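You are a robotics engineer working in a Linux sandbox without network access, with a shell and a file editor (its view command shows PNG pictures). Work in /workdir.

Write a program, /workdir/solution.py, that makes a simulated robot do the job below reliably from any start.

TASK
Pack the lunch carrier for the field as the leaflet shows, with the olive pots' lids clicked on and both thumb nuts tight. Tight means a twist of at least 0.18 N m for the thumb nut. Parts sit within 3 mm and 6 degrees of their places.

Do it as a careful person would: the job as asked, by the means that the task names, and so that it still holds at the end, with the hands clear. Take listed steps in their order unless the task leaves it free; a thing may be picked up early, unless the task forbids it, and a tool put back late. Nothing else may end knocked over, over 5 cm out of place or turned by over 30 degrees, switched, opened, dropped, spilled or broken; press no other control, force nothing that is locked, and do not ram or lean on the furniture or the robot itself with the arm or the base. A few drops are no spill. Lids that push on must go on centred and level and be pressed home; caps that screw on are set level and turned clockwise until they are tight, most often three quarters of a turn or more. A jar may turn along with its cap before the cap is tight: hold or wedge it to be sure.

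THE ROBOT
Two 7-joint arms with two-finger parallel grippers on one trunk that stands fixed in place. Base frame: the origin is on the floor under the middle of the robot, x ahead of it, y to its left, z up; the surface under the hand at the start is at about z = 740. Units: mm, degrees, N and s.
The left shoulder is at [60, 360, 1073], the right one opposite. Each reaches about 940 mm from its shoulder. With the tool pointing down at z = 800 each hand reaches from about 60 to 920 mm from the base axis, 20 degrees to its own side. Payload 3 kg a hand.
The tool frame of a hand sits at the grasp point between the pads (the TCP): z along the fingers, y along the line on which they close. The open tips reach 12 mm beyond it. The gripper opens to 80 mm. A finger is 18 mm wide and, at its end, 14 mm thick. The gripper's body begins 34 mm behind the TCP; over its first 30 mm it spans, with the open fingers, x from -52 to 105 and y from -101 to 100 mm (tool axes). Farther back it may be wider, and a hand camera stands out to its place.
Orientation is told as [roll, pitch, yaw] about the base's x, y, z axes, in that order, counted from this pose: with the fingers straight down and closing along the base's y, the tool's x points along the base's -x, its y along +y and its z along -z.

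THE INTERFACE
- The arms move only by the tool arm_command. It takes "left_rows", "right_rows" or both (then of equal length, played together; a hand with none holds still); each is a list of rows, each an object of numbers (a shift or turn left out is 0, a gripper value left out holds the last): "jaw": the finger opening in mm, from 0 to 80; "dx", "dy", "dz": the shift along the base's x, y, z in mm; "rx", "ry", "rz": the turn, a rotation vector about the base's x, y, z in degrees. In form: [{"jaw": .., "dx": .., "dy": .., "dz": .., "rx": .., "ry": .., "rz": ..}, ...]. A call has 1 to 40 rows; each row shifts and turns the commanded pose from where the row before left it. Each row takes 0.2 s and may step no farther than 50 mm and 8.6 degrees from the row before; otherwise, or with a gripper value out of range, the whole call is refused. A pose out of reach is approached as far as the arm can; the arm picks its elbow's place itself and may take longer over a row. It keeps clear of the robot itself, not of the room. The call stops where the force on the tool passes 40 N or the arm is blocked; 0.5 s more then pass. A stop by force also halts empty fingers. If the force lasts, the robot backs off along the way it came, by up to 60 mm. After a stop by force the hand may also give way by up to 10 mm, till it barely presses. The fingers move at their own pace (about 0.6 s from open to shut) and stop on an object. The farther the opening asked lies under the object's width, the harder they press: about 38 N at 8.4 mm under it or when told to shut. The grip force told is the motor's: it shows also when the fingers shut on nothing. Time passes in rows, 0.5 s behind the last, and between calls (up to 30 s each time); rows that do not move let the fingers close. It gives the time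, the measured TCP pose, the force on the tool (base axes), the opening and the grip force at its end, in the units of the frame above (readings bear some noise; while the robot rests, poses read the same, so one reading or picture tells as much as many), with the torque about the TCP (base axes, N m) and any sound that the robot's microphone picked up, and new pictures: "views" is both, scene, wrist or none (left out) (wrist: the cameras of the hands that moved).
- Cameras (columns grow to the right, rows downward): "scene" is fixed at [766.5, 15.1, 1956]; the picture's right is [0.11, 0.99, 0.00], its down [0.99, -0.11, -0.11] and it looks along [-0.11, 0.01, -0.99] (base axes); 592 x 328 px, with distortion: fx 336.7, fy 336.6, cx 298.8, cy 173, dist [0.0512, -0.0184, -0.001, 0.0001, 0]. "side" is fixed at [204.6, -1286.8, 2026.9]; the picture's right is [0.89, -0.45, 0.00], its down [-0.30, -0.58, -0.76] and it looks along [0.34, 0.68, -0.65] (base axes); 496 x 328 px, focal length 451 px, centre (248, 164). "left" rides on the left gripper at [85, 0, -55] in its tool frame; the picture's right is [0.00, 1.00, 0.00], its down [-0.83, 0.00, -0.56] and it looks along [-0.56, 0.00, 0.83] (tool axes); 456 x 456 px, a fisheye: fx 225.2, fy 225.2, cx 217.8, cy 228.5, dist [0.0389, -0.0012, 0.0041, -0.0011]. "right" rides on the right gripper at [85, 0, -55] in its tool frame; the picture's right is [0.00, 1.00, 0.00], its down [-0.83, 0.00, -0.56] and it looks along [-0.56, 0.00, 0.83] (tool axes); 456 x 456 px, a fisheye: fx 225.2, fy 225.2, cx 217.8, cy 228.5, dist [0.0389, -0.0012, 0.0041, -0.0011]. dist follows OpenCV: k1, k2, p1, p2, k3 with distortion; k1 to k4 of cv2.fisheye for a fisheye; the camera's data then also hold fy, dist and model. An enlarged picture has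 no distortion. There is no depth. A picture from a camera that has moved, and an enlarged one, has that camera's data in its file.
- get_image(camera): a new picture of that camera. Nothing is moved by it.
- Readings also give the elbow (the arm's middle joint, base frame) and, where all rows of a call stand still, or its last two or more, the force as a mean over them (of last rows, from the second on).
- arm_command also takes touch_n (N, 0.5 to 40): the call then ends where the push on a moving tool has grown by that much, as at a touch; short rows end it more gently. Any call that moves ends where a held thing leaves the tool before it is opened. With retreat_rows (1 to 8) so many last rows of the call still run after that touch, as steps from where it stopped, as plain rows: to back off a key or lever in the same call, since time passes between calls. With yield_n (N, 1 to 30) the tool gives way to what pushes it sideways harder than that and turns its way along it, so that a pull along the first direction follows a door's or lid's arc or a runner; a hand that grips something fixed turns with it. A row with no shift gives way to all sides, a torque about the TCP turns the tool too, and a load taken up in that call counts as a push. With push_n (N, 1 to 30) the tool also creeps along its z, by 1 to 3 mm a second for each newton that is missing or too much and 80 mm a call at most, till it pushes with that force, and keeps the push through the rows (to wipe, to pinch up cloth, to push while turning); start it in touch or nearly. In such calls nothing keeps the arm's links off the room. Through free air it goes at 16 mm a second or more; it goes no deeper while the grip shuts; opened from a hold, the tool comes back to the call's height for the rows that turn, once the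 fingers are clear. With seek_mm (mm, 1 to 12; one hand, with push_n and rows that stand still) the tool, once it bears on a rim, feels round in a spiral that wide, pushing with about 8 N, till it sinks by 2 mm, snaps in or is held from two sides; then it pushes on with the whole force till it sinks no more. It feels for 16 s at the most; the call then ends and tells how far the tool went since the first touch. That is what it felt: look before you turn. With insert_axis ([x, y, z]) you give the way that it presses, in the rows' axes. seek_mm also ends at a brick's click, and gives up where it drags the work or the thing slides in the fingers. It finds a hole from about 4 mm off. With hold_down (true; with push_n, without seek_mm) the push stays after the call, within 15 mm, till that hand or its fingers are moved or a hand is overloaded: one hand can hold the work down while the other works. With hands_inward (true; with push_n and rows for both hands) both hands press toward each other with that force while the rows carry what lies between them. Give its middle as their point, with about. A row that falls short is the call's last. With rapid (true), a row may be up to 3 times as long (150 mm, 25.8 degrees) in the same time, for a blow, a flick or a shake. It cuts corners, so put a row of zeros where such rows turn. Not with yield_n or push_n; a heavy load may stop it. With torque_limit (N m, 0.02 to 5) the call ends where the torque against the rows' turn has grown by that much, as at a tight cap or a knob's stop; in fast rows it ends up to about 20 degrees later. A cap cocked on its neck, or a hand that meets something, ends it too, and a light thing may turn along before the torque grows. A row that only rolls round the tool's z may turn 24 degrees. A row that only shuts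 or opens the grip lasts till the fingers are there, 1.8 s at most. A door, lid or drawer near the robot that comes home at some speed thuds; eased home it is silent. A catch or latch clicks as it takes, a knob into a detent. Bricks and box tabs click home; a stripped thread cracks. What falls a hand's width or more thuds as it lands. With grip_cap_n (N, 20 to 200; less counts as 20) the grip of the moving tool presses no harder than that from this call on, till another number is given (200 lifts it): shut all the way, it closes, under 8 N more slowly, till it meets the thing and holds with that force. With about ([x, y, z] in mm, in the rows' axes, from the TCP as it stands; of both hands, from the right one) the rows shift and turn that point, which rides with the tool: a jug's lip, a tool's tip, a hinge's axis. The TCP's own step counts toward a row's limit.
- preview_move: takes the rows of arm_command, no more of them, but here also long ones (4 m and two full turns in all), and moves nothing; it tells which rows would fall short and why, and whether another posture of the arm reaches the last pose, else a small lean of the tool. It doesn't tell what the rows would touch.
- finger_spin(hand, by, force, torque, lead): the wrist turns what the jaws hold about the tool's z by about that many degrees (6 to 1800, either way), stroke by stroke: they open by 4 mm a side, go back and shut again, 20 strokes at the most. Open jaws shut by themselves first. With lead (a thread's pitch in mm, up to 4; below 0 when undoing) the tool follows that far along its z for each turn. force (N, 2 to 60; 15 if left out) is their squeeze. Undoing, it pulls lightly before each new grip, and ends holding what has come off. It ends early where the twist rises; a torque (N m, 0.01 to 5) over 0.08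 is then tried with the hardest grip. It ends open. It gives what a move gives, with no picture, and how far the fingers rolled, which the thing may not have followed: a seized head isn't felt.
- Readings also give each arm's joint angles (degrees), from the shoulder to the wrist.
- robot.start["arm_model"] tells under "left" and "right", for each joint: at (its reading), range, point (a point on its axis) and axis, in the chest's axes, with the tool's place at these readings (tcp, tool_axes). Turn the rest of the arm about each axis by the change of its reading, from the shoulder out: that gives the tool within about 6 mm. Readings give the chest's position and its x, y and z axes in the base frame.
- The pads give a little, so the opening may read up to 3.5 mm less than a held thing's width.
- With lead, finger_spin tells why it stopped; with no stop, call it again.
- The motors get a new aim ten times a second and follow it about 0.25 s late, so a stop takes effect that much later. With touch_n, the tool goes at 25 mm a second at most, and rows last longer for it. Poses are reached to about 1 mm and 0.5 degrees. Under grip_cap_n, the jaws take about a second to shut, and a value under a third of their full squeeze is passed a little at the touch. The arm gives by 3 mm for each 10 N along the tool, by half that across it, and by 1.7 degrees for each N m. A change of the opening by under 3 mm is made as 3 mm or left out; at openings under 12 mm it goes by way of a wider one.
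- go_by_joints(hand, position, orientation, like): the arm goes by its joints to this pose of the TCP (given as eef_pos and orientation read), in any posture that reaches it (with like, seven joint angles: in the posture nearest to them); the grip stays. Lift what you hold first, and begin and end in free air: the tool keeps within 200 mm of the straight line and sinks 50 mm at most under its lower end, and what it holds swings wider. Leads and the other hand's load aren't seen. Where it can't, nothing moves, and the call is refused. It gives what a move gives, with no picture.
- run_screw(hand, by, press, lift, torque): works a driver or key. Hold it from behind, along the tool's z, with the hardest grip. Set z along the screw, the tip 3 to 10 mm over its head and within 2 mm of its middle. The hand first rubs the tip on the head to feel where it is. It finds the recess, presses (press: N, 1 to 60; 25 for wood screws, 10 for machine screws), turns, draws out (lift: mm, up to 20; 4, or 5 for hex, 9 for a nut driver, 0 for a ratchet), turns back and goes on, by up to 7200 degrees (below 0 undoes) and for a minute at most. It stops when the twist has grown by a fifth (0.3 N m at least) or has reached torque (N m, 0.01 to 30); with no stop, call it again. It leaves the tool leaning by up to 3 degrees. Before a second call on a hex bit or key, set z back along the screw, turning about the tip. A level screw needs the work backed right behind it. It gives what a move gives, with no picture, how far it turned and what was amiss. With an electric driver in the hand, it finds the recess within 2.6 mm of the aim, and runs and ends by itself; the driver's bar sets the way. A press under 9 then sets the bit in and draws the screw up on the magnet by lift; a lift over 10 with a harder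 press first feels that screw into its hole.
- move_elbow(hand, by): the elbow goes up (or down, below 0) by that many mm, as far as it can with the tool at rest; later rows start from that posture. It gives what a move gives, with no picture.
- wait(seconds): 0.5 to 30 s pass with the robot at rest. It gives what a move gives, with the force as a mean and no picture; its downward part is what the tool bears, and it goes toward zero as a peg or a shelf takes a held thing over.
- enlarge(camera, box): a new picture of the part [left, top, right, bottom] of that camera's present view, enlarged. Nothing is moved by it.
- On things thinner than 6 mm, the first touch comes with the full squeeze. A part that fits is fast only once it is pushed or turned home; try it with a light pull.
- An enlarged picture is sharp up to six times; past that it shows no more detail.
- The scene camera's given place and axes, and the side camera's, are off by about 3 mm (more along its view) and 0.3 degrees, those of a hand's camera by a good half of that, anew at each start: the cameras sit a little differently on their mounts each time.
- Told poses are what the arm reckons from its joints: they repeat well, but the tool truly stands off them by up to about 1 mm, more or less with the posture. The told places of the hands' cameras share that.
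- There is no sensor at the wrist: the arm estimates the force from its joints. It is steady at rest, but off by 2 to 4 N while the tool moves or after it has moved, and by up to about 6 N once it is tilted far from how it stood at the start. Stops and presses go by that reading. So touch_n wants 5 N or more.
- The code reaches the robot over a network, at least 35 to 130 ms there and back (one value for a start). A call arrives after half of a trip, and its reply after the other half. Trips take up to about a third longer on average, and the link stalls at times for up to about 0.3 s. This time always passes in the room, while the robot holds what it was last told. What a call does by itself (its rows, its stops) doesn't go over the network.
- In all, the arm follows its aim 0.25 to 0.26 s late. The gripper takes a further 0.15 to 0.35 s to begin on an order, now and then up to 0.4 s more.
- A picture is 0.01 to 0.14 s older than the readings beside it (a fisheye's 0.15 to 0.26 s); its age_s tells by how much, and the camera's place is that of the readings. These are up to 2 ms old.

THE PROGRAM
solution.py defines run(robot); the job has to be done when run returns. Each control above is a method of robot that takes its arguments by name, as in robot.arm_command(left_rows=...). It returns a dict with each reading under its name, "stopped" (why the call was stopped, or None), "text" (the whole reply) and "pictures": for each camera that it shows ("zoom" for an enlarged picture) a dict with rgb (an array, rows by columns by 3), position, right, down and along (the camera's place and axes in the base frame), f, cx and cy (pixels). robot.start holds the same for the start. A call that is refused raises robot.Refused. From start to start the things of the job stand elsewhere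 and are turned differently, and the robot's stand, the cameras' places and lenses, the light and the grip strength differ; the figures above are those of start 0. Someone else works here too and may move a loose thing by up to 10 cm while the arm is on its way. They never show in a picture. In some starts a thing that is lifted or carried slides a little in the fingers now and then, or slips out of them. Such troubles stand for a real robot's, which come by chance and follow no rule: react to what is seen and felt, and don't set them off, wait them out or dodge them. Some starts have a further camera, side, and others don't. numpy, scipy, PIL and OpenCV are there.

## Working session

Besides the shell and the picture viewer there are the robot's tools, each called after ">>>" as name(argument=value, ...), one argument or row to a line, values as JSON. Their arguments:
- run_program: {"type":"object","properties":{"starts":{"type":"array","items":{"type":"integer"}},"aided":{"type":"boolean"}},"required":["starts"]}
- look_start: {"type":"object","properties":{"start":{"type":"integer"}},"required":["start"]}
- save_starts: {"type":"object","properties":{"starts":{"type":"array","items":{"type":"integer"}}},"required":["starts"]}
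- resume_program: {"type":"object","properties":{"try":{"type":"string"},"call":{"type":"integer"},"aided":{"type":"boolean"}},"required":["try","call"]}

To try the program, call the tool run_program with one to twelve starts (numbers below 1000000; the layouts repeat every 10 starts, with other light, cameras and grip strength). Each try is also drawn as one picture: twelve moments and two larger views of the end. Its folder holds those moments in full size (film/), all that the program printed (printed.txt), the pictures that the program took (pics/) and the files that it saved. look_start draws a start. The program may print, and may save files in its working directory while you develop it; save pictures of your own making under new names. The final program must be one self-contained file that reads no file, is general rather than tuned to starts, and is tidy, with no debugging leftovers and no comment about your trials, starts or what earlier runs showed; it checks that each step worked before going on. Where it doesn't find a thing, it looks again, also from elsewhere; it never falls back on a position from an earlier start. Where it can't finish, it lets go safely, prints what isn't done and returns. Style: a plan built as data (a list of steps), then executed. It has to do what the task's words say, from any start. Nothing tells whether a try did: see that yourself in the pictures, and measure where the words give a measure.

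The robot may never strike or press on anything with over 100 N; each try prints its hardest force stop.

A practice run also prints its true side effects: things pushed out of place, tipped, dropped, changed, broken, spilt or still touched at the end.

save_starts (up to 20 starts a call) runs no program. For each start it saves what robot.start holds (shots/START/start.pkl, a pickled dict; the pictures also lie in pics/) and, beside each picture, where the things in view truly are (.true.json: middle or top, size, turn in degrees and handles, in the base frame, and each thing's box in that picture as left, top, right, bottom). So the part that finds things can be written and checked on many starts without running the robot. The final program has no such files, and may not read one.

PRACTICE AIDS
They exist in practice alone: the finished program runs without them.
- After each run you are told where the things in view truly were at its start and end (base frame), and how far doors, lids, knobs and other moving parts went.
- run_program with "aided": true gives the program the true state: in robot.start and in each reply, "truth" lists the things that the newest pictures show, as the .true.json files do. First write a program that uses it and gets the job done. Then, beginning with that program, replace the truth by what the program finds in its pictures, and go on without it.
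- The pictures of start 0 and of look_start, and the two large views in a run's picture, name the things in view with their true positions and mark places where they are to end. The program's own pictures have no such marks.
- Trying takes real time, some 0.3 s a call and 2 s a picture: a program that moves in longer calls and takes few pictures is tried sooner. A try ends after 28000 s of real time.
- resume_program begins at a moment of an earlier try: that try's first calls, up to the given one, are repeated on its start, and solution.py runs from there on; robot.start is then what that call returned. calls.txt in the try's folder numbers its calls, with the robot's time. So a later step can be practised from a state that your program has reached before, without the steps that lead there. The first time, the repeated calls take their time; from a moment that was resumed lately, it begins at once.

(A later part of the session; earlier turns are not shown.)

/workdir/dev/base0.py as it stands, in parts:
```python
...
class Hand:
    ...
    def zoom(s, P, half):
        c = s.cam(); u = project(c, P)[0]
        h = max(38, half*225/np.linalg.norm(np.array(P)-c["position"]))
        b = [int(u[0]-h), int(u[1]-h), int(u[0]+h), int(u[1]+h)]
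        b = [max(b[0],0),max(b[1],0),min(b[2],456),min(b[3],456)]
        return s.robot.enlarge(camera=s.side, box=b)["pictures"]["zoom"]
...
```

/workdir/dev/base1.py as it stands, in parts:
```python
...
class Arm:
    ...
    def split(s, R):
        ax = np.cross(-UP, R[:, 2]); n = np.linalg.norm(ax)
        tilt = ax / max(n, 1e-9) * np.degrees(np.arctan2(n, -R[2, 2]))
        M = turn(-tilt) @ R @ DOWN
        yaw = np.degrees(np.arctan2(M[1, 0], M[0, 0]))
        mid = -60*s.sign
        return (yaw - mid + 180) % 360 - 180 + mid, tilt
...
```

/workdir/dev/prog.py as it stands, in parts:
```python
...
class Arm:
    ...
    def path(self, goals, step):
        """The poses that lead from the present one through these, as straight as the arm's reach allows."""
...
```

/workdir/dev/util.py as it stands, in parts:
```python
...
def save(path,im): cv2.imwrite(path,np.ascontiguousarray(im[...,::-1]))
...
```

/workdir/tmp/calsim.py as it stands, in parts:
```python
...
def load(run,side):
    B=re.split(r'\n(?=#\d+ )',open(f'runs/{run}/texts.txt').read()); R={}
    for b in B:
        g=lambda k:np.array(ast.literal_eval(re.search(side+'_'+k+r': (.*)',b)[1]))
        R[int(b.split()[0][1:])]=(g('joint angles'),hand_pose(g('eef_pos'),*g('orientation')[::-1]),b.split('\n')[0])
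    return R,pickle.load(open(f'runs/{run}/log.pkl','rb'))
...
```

>>> run_program(
  starts=[100,101,102,103,104,105,106,107,108,109],
)

```text
start 100: the program ran to its end; ended at 1925 s after 799 calls; force stops 0; side effects: none; picture: runs/057_start100/film.png
truly, at the start (base frame, mm): carrier frame middle [810.0, 20.0, 835.0], turned -90.0 degrees; red lunch tin middle [911.0, 245.0, 767.0], turned -75.0 degrees; stuffed pepper middle [596.0, 341.0, 759.0], turned -81.0 degrees; stuffed pepper middle [594.0, 273.0, 759.0], turned -66.0 degrees; stuffed pepper middle [615.0, 200.0, 759.0], turned -50.0 degrees; stuffed pepper middle [697.0, 73.0, 759.0], turned -11.0 degrees; blue lunch tin middle [819.0, -183.0, 767.0], turned -94.0 degrees; olive pot middle [623.0, -159.0, 754.0], turned -91.0 degrees; olive pot middle [705.0, -142.0, 754.0], turned -98.0 degrees; cream lunch tin middle [784.0, 453.0, 767.0], turned 1.0 degrees; sesame bread ring middle [639.0, -29.0, 752.0], turned -78.0 degrees; carrier lid middle [821.0, -373.0, 751.0], turned -99.0 degrees; carrier handle middle [741.0, 219.0, 761.0], turned -64.0 degrees; olive pot lid middle [605.0, -294.0, 745.0], turned -93.0 degrees; olive pot lid middle [688.0, -289.0, 745.0], turned -112.0 degrees; thumb nut middle [607.0, -391.0, 746.0], turned -78.0 degrees
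truly, at the end (base frame, mm): carrier frame middle [777.0, 2.0, 835.0], turned -92.0 degrees; red lunch tin middle [777.0, 3.0, 772.0], turned -92.0 degrees; stuffed pepper middle [752.0, 30.0, 771.0], turned -108.0 degrees; stuffed pepper middle [751.0, -22.0, 771.0], turned -88.0 degrees; stuffed pepper middle [804.0, 29.0, 771.0], turned -62.0 degrees; stuffed pepper middle [802.0, -25.0, 771.0], turned -18.0 degrees; blue lunch tin middle [778.0, 2.0, 822.0], turned -92.0 degrees; olive pot middle [776.0, -28.0, 816.0], turned -95.0 degrees; olive pot middle [779.0, 34.0, 816.0], turned -90.0 degrees; cream lunch tin middle [778.0, 2.0, 872.0], turned -92.0 degrees; sesame bread ring middle [778.0, 2.0, 864.0], turned -52.0 degrees; carrier lid middle [779.0, 3.0, 906.0], turned -61.0 degrees; carrier handle middle [778.0, 3.0, 938.0], turned -92.0 degrees; olive pot lid middle [776.0, -28.0, 828.0], turned -81.0 degrees; olive pot lid middle [779.0, 34.0, 828.0], turned -93.0 degrees; thumb nut middle [774.0, -76.0, 928.0], turned -61.0 degrees

start 101: the program ran to its end; ended at 1869 s after 799 calls; force stops 0; side effects: none; picture: runs/057_start101/film.png
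truly, at the start (base frame, mm): carrier frame middle [792.0, 19.0, 835.0], turned -90.0 degrees; red lunch tin middle [891.0, 228.0, 767.0], turned -90.0 degrees; stuffed pepper middle [709.0, 301.0, 759.0], turned -55.0 degrees; stuffed pepper middle [635.0, 285.0, 759.0], turned -104.0 degrees; stuffed pepper middle [582.0, 211.0, 759.0], turned -40.0 degrees; stuffed pepper middle [634.0, 97.0, 759.0], turned -32.0 degrees; blue lunch tin middle [819.0, -190.0, 767.0], turned -90.0 degrees; olive pot middle [635.0, -177.0, 754.0], turned -87.0 degrees; olive pot middle [704.0, -181.0, 754.0], turned -94.0 degrees; cream lunch tin middle [806.0, 446.0, 767.0], turned 20.0 degrees; sesame bread ring middle [646.0, -71.0, 752.0], turned -86.0 degrees; carrier lid middle [854.0, -396.0, 751.0], turned -79.0 degrees; carrier handle middle [700.0, 140.0, 761.0], turned -90.0 degrees; olive pot lid middle [611.0, -271.0, 745.0], turned -55.0 degrees; olive pot lid middle [703.0, -259.0, 745.0], turned -94.0 degrees; thumb nut middle [607.0, -344.0, 746.0], turned -110.0 degrees
truly, at the end (base frame, mm): carrier frame middle [779.0, 3.0, 835.0], turned -89.0 degrees; red lunch tin middle [779.0, 3.0, 772.0], turned -89.0 degrees; stuffed pepper middle [753.0, -24.0, 771.0], turned -94.0 degrees; stuffed pepper middle [753.0, 27.0, 771.0], turned -123.0 degrees; stuffed pepper middle [805.0, 29.0, 771.0], turned -48.0 degrees; stuffed pepper middle [806.0, -22.0, 771.0], turned -40.0 degrees; blue lunch tin middle [779.0, 3.0, 822.0], turned -89.0 degrees; olive pot middle [780.0, -29.0, 816.0], turned -80.0 degrees; olive pot middle [778.0, 35.0, 816.0], turned -53.0 degrees; cream lunch tin middle [780.0, 2.0, 872.0], turned -89.0 degrees; sesame bread ring middle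 [780.0, 3.0, 864.0], turned -84.0 degrees; carrier lid middle [780.0, 3.0, 906.0], turned -37.0 degrees; carrier handle middle [779.0, 2.0, 938.0], turned -89.0 degrees; olive pot lid middle [780.0, -29.0, 828.0], turned -43.0 degrees; olive pot lid middle [778.0, 35.0, 828.0], turned -78.0 degrees; thumb nut middle [780.0, -76.0, 928.0], turned -103.0 degrees

start 102: the program ran to its end; ended at 1930 s after 804 calls; force stops 0; side effects: none; picture: runs/057_start102/film.png
truly, at the start (base frame, mm): carrier frame middle [810.0, 20.0, 835.0], turned -90.0 degrees; red lunch tin middle [852.0, 233.0, 767.0], turned -81.0 degrees; stuffed pepper middle [609.0, 353.0, 759.0], turned -105.0 degrees; stuffed pepper middle [620.0, 273.0, 759.0], turned -85.0 degrees; stuffed pepper middle [611.0, 205.0, 759.0], turned -53.0 degrees; stuffed pepper middle [591.0, 97.0, 759.0], turned -62.0 degrees; blue lunch tin middle [821.0, -187.0, 767.0], turned -95.0 degrees; olive pot middle [598.0, -140.0, 754.0], turned -92.0 degrees; olive pot middle [667.0, -187.0, 754.0], turned -102.0 degrees; cream lunch tin middle [800.0, 452.0, 767.0], turned 24.0 degrees; sesame bread ring middle [618.0, -17.0, 752.0], turned -77.0 degrees; carrier lid middle [832.0, -388.0, 751.0], turned -102.0 degrees; carrier handle middle [710.0, 165.0, 761.0], turned -95.0 degrees; olive pot lid middle [585.0, -273.0, 745.0], turned -94.0 degrees; olive pot lid middle [667.0, -280.0, 745.0], turned -76.0 degrees; thumb nut middle [614.0, -369.0, 746.0], turned -107.0 degrees
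truly, at the end (base frame, mm): carrier frame middle [779.0, 4.0, 835.0], turned -92.0 degrees; red lunch tin middle [779.0, 3.0, 772.0], turned -92.0 degrees; stuffed pepper middle [755.0, 30.0, 771.0], turned -133.0 degrees; stuffed pepper middle [753.0, -22.0, 771.0], turned -112.0 degrees; stuffed pepper middle [807.0, 28.0, 771.0], turned -65.0 degrees; stuffed pepper middle [805.0, -23.0, 771.0], turned -70.0 degrees; blue lunch tin middle [780.0, 4.0, 822.0], turned -92.0 degrees; olive pot middle [780.0, -28.0, 816.0], turned -94.0 degrees; olive pot middle [780.0, 35.0, 816.0], turned -94.0 degrees; cream lunch tin middle [780.0, 3.0, 872.0], turned -92.0 degrees; sesame bread ring middle [781.0, 3.0, 864.0], turned -83.0 degrees; carrier lid middle [781.0, 4.0, 906.0], turned -64.0 degrees; carrier handle middle [780.0, 3.0, 938.0], turned -92.0 degrees; olive pot lid middle [780.0, 35.0, 828.0], turned -48.0 degrees; thumb nut middle [776.0, -75.0, 928.0], turned -100.0 degrees; thumb nut middle [782.0, 83.0, 928.0], turned -39.0 degrees
put red tin: the red tin has been moved

start 103: the program ran to its end; ended at 1879 s after 773 calls; force stops 0; side effects: none; picture: runs/057_start103/film.png
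truly, at the start (base frame, mm): carrier frame middle [810.0, 20.0, 835.0], turned -90.0 degrees; red lunch tin middle [816.0, 222.0, 767.0], turned -88.0 degrees; stuffed pepper middle [666.0, 391.0, 759.0], turned -69.0 degrees; stuffed pepper middle [604.0, 282.0, 759.0], turned -31.0 degrees; stuffed pepper middle [696.0, 285.0, 759.0], turned -55.0 degrees; stuffed pepper middle [610.0, 135.0, 759.0], turned -61.0 degrees; blue lunch tin middle [819.0, -182.0, 767.0], turned -88.0 degrees; olive pot middle [620.0, -208.0, 754.0], turned -96.0 degrees; olive pot middle [697.0, -189.0, 754.0], turned -96.0 degrees; cream lunch tin middle [815.0, 455.0, 767.0], turned 8.0 degrees; sesame bread ring middle [658.0, -61.0, 752.0], turned -60.0 degrees; carrier lid middle [838.0, -392.0, 751.0], turned -87.0 degrees; carrier handle middle [683.0, 135.0, 761.0], turned -95.0 degrees; olive pot lid middle [603.0, -310.0, 745.0], turned -98.0 degrees; olive pot lid middle [684.0, -292.0, 745.0], turned -83.0 degrees; thumb nut middle [637.0, -426.0, 746.0], turned -122.0 degrees
truly, at the end (base frame, mm): carrier frame middle [778.0, 3.0, 835.0], turned -89.0 degrees; red lunch tin middle [778.0, 3.0, 772.0], turned -89.0 degrees; stuffed pepper middle [752.0, 28.0, 771.0], turned -98.0 degrees; stuffed pepper middle [754.0, -23.0, 771.0], turned -54.0 degrees; stuffed pepper middle [805.0, 29.0, 771.0], turned -74.0 degrees; stuffed pepper middle [804.0, -23.0, 771.0], turned -65.0 degrees; blue lunch tin middle [778.0, 2.0, 822.0], turned -89.0 degrees; olive pot middle [779.0, -30.0, 816.0], turned -88.0 degrees; olive pot middle [778.0, 34.0, 816.0], turned -95.0 degrees; cream lunch tin middle [779.0, 3.0, 872.0], turned -89.0 degrees; sesame bread ring middle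 [780.0, 2.0, 864.0], turned -46.0 degrees; carrier lid middle [780.0, 3.0, 906.0], turned -45.0 degrees; carrier handle middle [779.0, 3.0, 938.0], turned -89.0 degrees; olive pot lid middle [779.0, -30.0, 828.0], turned -82.0 degrees; olive pot lid middle [778.0, 34.0, 828.0], turned -61.0 degrees; thumb nut middle [780.0, -76.0, 928.0], turned -105.0 degrees

start 104: the program ran to its end; ended at 2186 s after 952 calls; force stops 0; side effects: none; picture: runs/057_start104/film.png
truly, at the start (base frame, mm): carrier frame middle [811.0, 20.0, 835.0], turned -92.0 degrees; red lunch tin middle [803.0, 230.0, 767.0], turned -89.0 degrees; stuffed pepper middle [644.0, 360.0, 759.0], turned -63.0 degrees; stuffed pepper middle [606.0, 291.0, 759.0], turned -78.0 degrees; stuffed pepper middle [624.0, 222.0, 759.0], turned -23.0 degrees; stuffed pepper middle [606.0, 144.0, 759.0], turned -30.0 degrees; blue lunch tin middle [819.0, -191.0, 767.0], turned -88.0 degrees; olive pot middle [601.0, -173.0, 754.0], turned -62.0 degrees; olive pot middle [700.0, -204.0, 754.0], turned -83.0 degrees; cream lunch tin middle [797.0, 435.0, 767.0], turned -16.0 degrees; sesame bread ring middle [654.0, -45.0, 752.0], turned -117.0 degrees; carrier lid middle [819.0, -373.0, 751.0], turned -88.0 degrees; carrier handle middle [687.0, 176.0, 761.0], turned -93.0 degrees; olive pot lid middle [592.0, -314.0, 745.0], turned -94.0 degrees; olive pot lid middle [703.0, -291.0, 745.0], turned -93.0 degrees; thumb nut middle [715.0, -421.0, 746.0], turned -88.0 degrees
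truly, at the end (base frame, mm): carrier frame middle [778.0, 5.0, 835.0], turned -91.0 degrees; red lunch tin middle [778.0, 5.0, 772.0], turned -90.0 degrees; stuffed pepper middle [751.0, 31.0, 771.0], turned -87.0 degrees; stuffed pepper middle [752.0, -22.0, 771.0], turned -95.0 degrees; stuffed pepper middle [805.0, 32.0, 771.0], turned -31.0 degrees; stuffed pepper middle [804.0, -20.0, 771.0], turned -26.0 degrees; blue lunch tin middle [778.0, 4.0, 822.0], turned -90.0 degrees; olive pot middle [778.0, -26.0, 816.0], turned -57.0 degrees; olive pot middle [778.0, 36.0, 816.0], turned -66.0 degrees; cream lunch tin middle [778.0, 4.0, 872.0], turned -90.0 degrees; sesame bread ring middle [779.0, 4.0, 864.0], turned -88.0 degrees; carrier lid middle [779.0, 3.0, 906.0], turned -43.0 degrees; carrier handle middle [778.0, 5.0, 938.0], turned -90.0 degrees; olive pot lid middle [778.0, -26.0, 828.0], turned -71.0 degrees; olive pot lid middle [778.0, 36.0, 828.0], turned -91.0 degrees; thumb nut middle [777.0, -74.0, 928.0], turned -71.0 degrees
put far right pepper: the pepper has been moved
put left pot's lid: the pot lid doesn't go into its seat
put cream tin: the cream tin doesn't go into its seat

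start 105: the program ran to its end; ended at 2150 s after 944 calls; force stops 0; side effects: none; picture: runs/057_start105/film.png
truly, at the start (base frame, mm): carrier frame middle [810.0, 20.0, 835.0], turned -90.0 degrees; red lunch tin middle [846.0, 258.0, 767.0], turned -85.0 degrees; stuffed pepper middle [630.0, 368.0, 759.0], turned -96.0 degrees; stuffed pepper middle [600.0, 299.0, 759.0], turned -102.0 degrees; stuffed pepper middle [692.0, 299.0, 759.0], turned -72.0 degrees; stuffed pepper middle [630.0, 137.0, 759.0], turned -48.0 degrees; blue lunch tin middle [848.0, -185.0, 767.0], turned -88.0 degrees; olive pot middle [631.0, -198.0, 754.0], turned -91.0 degrees; olive pot middle [732.0, -204.0, 754.0], turned -107.0 degrees; cream lunch tin middle [789.0, 454.0, 767.0], turned 10.0 degrees; sesame bread ring middle [660.0, -50.0, 752.0], turned -105.0 degrees; carrier lid middle [802.0, -393.0, 751.0], turned -89.0 degrees; carrier handle middle [700.0, 131.0, 761.0], turned -81.0 degrees; olive pot lid middle [599.0, -290.0, 745.0], turned -99.0 degrees; olive pot lid middle [688.0, -298.0, 745.0], turned -89.0 degrees; thumb nut middle [635.0, -412.0, 746.0], turned -109.0 degrees
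truly, at the end (base frame, mm): carrier frame middle [774.0, 1.0, 835.0], turned -87.0 degrees; red lunch tin middle [774.0, 1.0, 772.0], turned -87.0 degrees; stuffed pepper middle [746.0, 25.0, 771.0], turned -123.0 degrees; stuffed pepper middle [750.0, -26.0, 771.0], turned 137.0 degrees; stuffed pepper middle [798.0, 29.0, 771.0], turned -88.0 degrees; stuffed pepper middle [801.0, -22.0, 771.0], turned -54.0 degrees; blue lunch tin middle [774.0, 1.0, 822.0], turned -87.0 degrees; olive pot middle [776.0, -31.0, 816.0], turned -84.0 degrees; olive pot middle [772.0, 31.0, 816.0], turned -88.0 degrees; cream lunch tin middle [775.0, 1.0, 872.0], turned -87.0 degrees; sesame bread ring middle [775.0, 2.0, 864.0], turned -115.0 degrees; carrier lid middle [775.0, 3.0, 906.0], turned -46.0 degrees; carrier handle middle [774.0, 1.0, 938.0], turned 93.0 degrees; olive pot lid middle [776.0, -31.0, 828.0], turned -81.0 degrees; olive pot lid middle [772.0, 31.0, 828.0], turned -66.0 degrees; thumb nut middle [779.0, -78.0, 928.0], turned -103.0 degrees
put near right pepper: the pepper meets nothing in its seat
put left nut: the thumb nut has left the fingers
put right nut: the thumb nut doesn't go into its seat

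start 106: the program ran to its end; ended at 2119 s after 933 calls; force stops 0; side effects: none; picture: runs/057_start106/film.png
truly, at the start (base frame, mm): carrier frame middle [810.0, 20.0, 835.0], turned -90.0 degrees; red lunch tin middle [823.0, 232.0, 767.0], turned -88.0 degrees; stuffed pepper middle [689.0, 281.0, 759.0], turned -82.0 degrees; stuffed pepper middle [598.0, 270.0, 759.0], turned -71.0 degrees; stuffed pepper middle [592.0, 199.0, 759.0], turned -43.0 degrees; stuffed pepper middle [601.0, 98.0, 759.0], turned -9.0 degrees; blue lunch tin middle [851.0, -192.0, 767.0], turned -89.0 degrees; olive pot middle [604.0, -209.0, 754.0], turned -86.0 degrees; olive pot middle [700.0, -206.0, 754.0], turned -87.0 degrees; cream lunch tin middle [859.0, 417.0, 767.0], turned 3.0 degrees; sesame bread ring middle [634.0, -65.0, 752.0], turned -72.0 degrees; carrier lid middle [824.0, -415.0, 751.0], turned -99.0 degrees; carrier handle middle [699.0, 127.0, 761.0], turned -78.0 degrees; olive pot lid middle [615.0, -280.0, 745.0], turned -90.0 degrees; olive pot lid middle [704.0, -290.0, 745.0], turned -83.0 degrees; thumb nut middle [696.0, -414.0, 746.0], turned -97.0 degrees
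truly, at the end (base frame, mm): carrier frame middle [777.0, 1.0, 835.0], turned -92.0 degrees; red lunch tin middle [777.0, 1.0, 772.0], turned -92.0 degrees; stuffed pepper middle [752.0, -24.0, 771.0], turned 141.0 degrees; stuffed pepper middle [753.0, 27.0, 771.0], turned -93.0 degrees; stuffed pepper middle [804.0, 26.0, 771.0], turned -55.0 degrees; stuffed pepper middle [803.0, -26.0, 771.0], turned -17.0 degrees; blue lunch tin middle [778.0, 0.0, 822.0], turned -92.0 degrees; olive pot middle [778.0, -32.0, 816.0], turned -83.0 degrees; olive pot middle [779.0, 31.0, 816.0], turned -73.0 degrees; cream lunch tin middle [778.0, 0.0, 872.0], turned -92.0 degrees; sesame bread ring middle [777.0, 2.0, 864.0], turned -104.0 degrees; carrier lid middle [778.0, -1.0, 906.0], turned -60.0 degrees; carrier handle middle [777.0, 1.0, 938.0], turned -92.0 degrees; olive pot lid middle [778.0, -32.0, 828.0], turned -77.0 degrees; olive pot lid middle [779.0, 31.0, 828.0], turned -65.0 degrees; thumb nut middle [774.0, -78.0, 928.0], turned -97.0 degrees
put near right pepper: the pepper meets nothing in its seat
put right nut: the thumb nut has left the fingers

start 107: the program ran to its end; ended at 1964 s after 827 calls; force stops 0; side effects: none; picture: runs/057_start107/film.png
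truly, at the start (base frame, mm): carrier frame middle [810.0, 20.0, 835.0], turned -90.0 degrees; red lunch tin middle [826.0, 219.0, 767.0], turned -89.0 degrees; stuffed pepper middle [625.0, 384.0, 759.0], turned -108.0 degrees; stuffed pepper middle [616.0, 295.0, 759.0], turned -65.0 degrees; stuffed pepper middle [632.0, 211.0, 759.0], turned -38.0 degrees; stuffed pepper middle [588.0, 98.0, 759.0], turned -7.0 degrees; blue lunch tin middle [830.0, -180.0, 767.0], turned -90.0 degrees; olive pot middle [626.0, -202.0, 754.0], turned -94.0 degrees; olive pot middle [700.0, -191.0, 754.0], turned -84.0 degrees; cream lunch tin middle [836.0, 402.0, 767.0], turned -6.0 degrees; sesame bread ring middle [617.0, -82.0, 752.0], turned -108.0 degrees; carrier lid middle [819.0, -391.0, 751.0], turned -98.0 degrees; carrier handle middle [700.0, 151.0, 761.0], turned -89.0 degrees; olive pot lid middle [620.0, -291.0, 745.0], turned -92.0 degrees; olive pot lid middle [700.0, -280.0, 745.0], turned -90.0 degrees; thumb nut middle [654.0, -414.0, 746.0], turned -87.0 degrees
truly, at the end (base frame, mm): carrier frame middle [779.0, 4.0, 835.0], turned -92.0 degrees; red lunch tin middle [780.0, 5.0, 772.0], turned -92.0 degrees; stuffed pepper middle [755.0, 31.0, 771.0], turned -139.0 degrees; stuffed pepper middle [754.0, -21.0, 771.0], turned -91.0 degrees; stuffed pepper middle [806.0, 30.0, 771.0], turned -49.0 degrees; stuffed pepper middle [805.0, -22.0, 771.0], turned -13.0 degrees; blue lunch tin middle [780.0, 4.0, 822.0], turned -91.0 degrees; olive pot middle [780.0, -27.0, 816.0], turned -91.0 degrees; olive pot middle [781.0, 35.0, 816.0], turned -46.0 degrees; cream lunch tin middle [781.0, 4.0, 872.0], turned -92.0 degrees; sesame bread ring middle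 [782.0, 5.0, 864.0], turned -110.0 degrees; carrier lid middle [782.0, 4.0, 906.0], turned -59.0 degrees; carrier handle middle [780.0, 5.0, 938.0], turned -92.0 degrees; olive pot lid middle [780.0, -27.0, 828.0], turned -79.0 degrees; olive pot lid middle [781.0, 35.0, 828.0], turned -71.0 degrees; thumb nut middle [777.0, -75.0, 928.0], turned -70.0 degrees
put red tin: the red tin has been moved

start 108: the program ran to its end; ended at 1895 s after 784 calls; force stops 0; side effects: none; picture: runs/057_start108/film.png
truly, at the start (base frame, mm): carrier frame middle [810.0, 20.0, 835.0], turned -90.0 degrees; red lunch tin middle [850.0, 239.0, 767.0], turned -105.0 degrees; stuffed pepper middle [581.0, 349.0, 759.0], turned -68.0 degrees; stuffed pepper middle [685.0, 327.0, 759.0], turned -92.0 degrees; stuffed pepper middle [642.0, 201.0, 759.0], turned -18.0 degrees; stuffed pepper middle [656.0, 118.0, 759.0], turned -3.0 degrees; blue lunch tin middle [815.0, -180.0, 767.0], turned -90.0 degrees; olive pot middle [620.0, -189.0, 754.0], turned -116.0 degrees; olive pot middle [693.0, -177.0, 754.0], turned -92.0 degrees; cream lunch tin middle [854.0, 439.0, 767.0], turned -1.0 degrees; sesame bread ring middle [630.0, -59.0, 752.0], turned -105.0 degrees; carrier lid middle [812.0, -395.0, 751.0], turned -92.0 degrees; carrier handle middle [707.0, 122.0, 761.0], turned -91.0 degrees; olive pot lid middle [584.0, -268.0, 745.0], turned -89.0 degrees; olive pot lid middle [675.0, -272.0, 745.0], turned -81.0 degrees; thumb nut middle [604.0, -370.0, 746.0], turned -114.0 degrees
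truly, at the end (base frame, mm): carrier frame middle [777.0, 2.0, 835.0], turned -92.0 degrees; red lunch tin middle [777.0, 2.0, 772.0], turned -91.0 degrees; stuffed pepper middle [751.0, 27.0, 771.0], turned -94.0 degrees; stuffed pepper middle [750.0, -23.0, 771.0], turned -124.0 degrees; stuffed pepper middle [803.0, 28.0, 771.0], turned -29.0 degrees; stuffed pepper middle [803.0, -25.0, 771.0], turned -9.0 degrees; blue lunch tin middle [776.0, 1.0, 822.0], turned -91.0 degrees; olive pot middle [775.0, -30.0, 816.0], turned -112.0 degrees; olive pot middle [776.0, 33.0, 816.0], turned -67.0 degrees; cream lunch tin middle [777.0, 1.0, 872.0], turned -91.0 degrees; sesame bread ring middle [777.0, 1.0, 864.0], turned -116.0 degrees; carrier lid middle [777.0, 1.0, 906.0], turned -53.0 degrees; carrier handle middle [777.0, 2.0, 938.0], turned -92.0 degrees; olive pot lid middle [775.0, -30.0, 828.0], turned -75.0 degrees; olive pot lid middle [776.0, 33.0, 828.0], turned -60.0 degrees; thumb nut middle [779.0, 80.0, 928.0], turned -100.0 degrees

start 109: the program ran to its end; ended at 2098 s after 868 calls; force stops 0; side effects: none; picture: runs/057_start109/film.png
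truly, at the start (base frame, mm): carrier frame middle [824.0, 20.0, 835.0], turned -91.0 degrees; red lunch tin middle [830.0, 220.0, 767.0], turned -90.0 degrees; stuffed pepper middle [616.0, 360.0, 759.0], turned -78.0 degrees; stuffed pepper middle [586.0, 289.0, 759.0], turned -58.0 degrees; stuffed pepper middle [587.0, 206.0, 759.0], turned -29.0 degrees; stuffed pepper middle [592.0, 106.0, 759.0], turned -55.0 degrees; blue lunch tin middle [823.0, -191.0, 767.0], turned -92.0 degrees; olive pot middle [594.0, -184.0, 754.0], turned -66.0 degrees; olive pot middle [687.0, -193.0, 754.0], turned -96.0 degrees; cream lunch tin middle [847.0, 437.0, 767.0], turned 34.0 degrees; sesame bread ring middle [661.0, -37.0, 752.0], turned -75.0 degrees; carrier lid middle [842.0, -400.0, 751.0], turned -83.0 degrees; carrier handle middle [694.0, 163.0, 761.0], turned -77.0 degrees; olive pot lid middle [600.0, -293.0, 745.0], turned -57.0 degrees; olive pot lid middle [692.0, -267.0, 745.0], turned -93.0 degrees; thumb nut middle [645.0, -375.0, 746.0], turned -105.0 degrees
truly, at the end (base frame, mm): carrier frame middle [781.0, 4.0, 835.0], turned -89.0 degrees; red lunch tin middle [781.0, 4.0, 772.0], turned -89.0 degrees; stuffed pepper middle [753.0, 29.0, 771.0], turned -107.0 degrees; stuffed pepper middle [755.0, -23.0, 771.0], turned -82.0 degrees; stuffed pepper middle [806.0, 31.0, 771.0], turned -38.0 degrees; stuffed pepper middle [808.0, -21.0, 771.0], turned -62.0 degrees; blue lunch tin middle [781.0, 3.0, 822.0], turned -88.0 degrees; olive pot middle [783.0, -28.0, 816.0], turned -60.0 degrees; olive pot middle [780.0, 35.0, 816.0], turned -79.0 degrees; cream lunch tin middle [781.0, 4.0, 872.0], turned -89.0 degrees; sesame bread ring middle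 [781.0, 3.0, 864.0], turned -78.0 degrees; carrier lid middle [782.0, 4.0, 906.0], turned -42.0 degrees; carrier handle middle [781.0, 3.0, 938.0], turned -89.0 degrees; olive pot lid middle [783.0, -28.0, 828.0], turned -40.0 degrees; olive pot lid middle [780.0, 35.0, 828.0], turned -71.0 degrees; thumb nut middle [782.0, -75.0, 928.0], turned -104.0 degrees
put far right pepper: the pepper has been moved
```

```bash
cd /workdir; ls runs/057_start105 runs/057_start105/film; for s in 100 101 102 103 104 105 106 107 108 109; do echo $s $(grep -c -i "snap" runs/057_start$s/calls.txt) $(grep -c -i "thud" runs/057_start$s/calls.txt) $(grep -c finger_spin runs/057_start$s/calls.txt); done; tail -5 runs/057_start105/calls.txt | cut -c1-200
```

```text
runs/057_start105:
calls.txt
film
film.png
pics
printed.txt
solution.py

runs/057_start105/film:
00_0s.png
01_69s.png
02_133s.png
03_200s.png
04_321s.png
05_508s.png
06_785s.png
07_1025s.png
08_1263s.png
09_1486s.png
10_1834s.png
11_2150s.png
100 0 0 49
101 0 0 48
102 0 0 49
103 0 0 48
104 0 0 48
105 0 0 48
106 0 0 48
107 0 0 49
108 0 0 48
109 0 0 48
940 2140.9 s arm_command
941 2143.1 s arm_command
942 2144.0 s arm_command
943 2145.2 s arm_command
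944 2149.5 s arm_command
```

View /workdir/runs/057_start105/film.png

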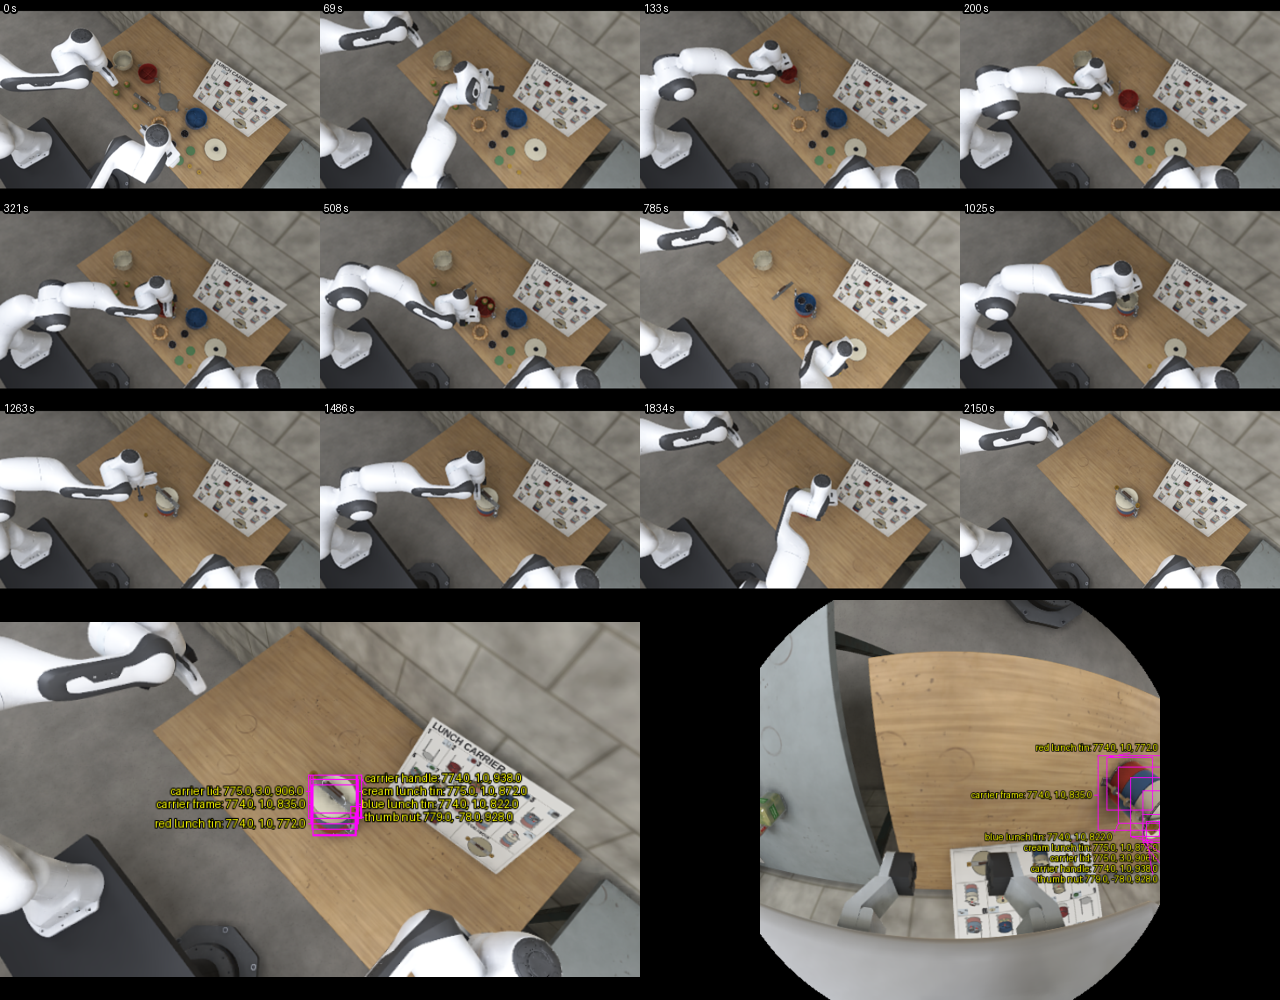

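```bash
cd /workdir; ls runs/057_start105/pics | wc -l; ls runs/057_start105/pics | tail -6; f=$(ls runs/057_start105/pics/*.json | tail -1); cut -c1-500 $f | head -20
```

```text
368
980_zoom.json
980_zoom.png
988_zoom.json
988_zoom.png
996_zoom.json
996_zoom.png
{"position": [782.6, -162.6, 992.6], "right": [-0.9991, -0.0424, -0.0002], "down": [-0.0351, 0.8249, 0.5642], "along": [-0.0237, 0.5637, -0.8256], "f": 918.5, "cx": 219.8, "cy": -96.1, "age_s": 0.214}
```

```bash
cd /workdir; cat > dev/nuts_end.py <<'E'
import sys,glob,json,os
from PIL import Image,ImageDraw
runs=sorted(glob.glob(f'runs/{sys.argv[1]}_start*'))
S=200; n=(len(runs)+1)//2
M=Image.new('RGB',(S*n,4*S))
for k,r in enumerate(runs):
    fs=sorted(glob.glob(r+'/pics/*zoom.json'),key=lambda f:int(os.path.basename(f).split('_')[0]))
    for j,sg in enumerate((1,-1)):
        c=[f for f in fs if (lambda d:d['position'][1]*sg>130 and 985<d['position'][2]<1000 and 740<d['position'][0]<820)(json.load(open(f)))]
        im=Image.open(c[-1][:-4]+'png').convert('RGB').resize((S,S),Image.LANCZOS)
        ImageDraw.Draw(im).text((3,3),r.split('start')[1]+(' L' if sg>0 else ' R'),fill=(255,0,255))
        M.paste(im,(S*(k%n),S*(2*(k//n)+j)))
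M.save('tmp/nuts_end.png')
E
python3 dev/nuts_end.py 057
```

```text
(no output)
```

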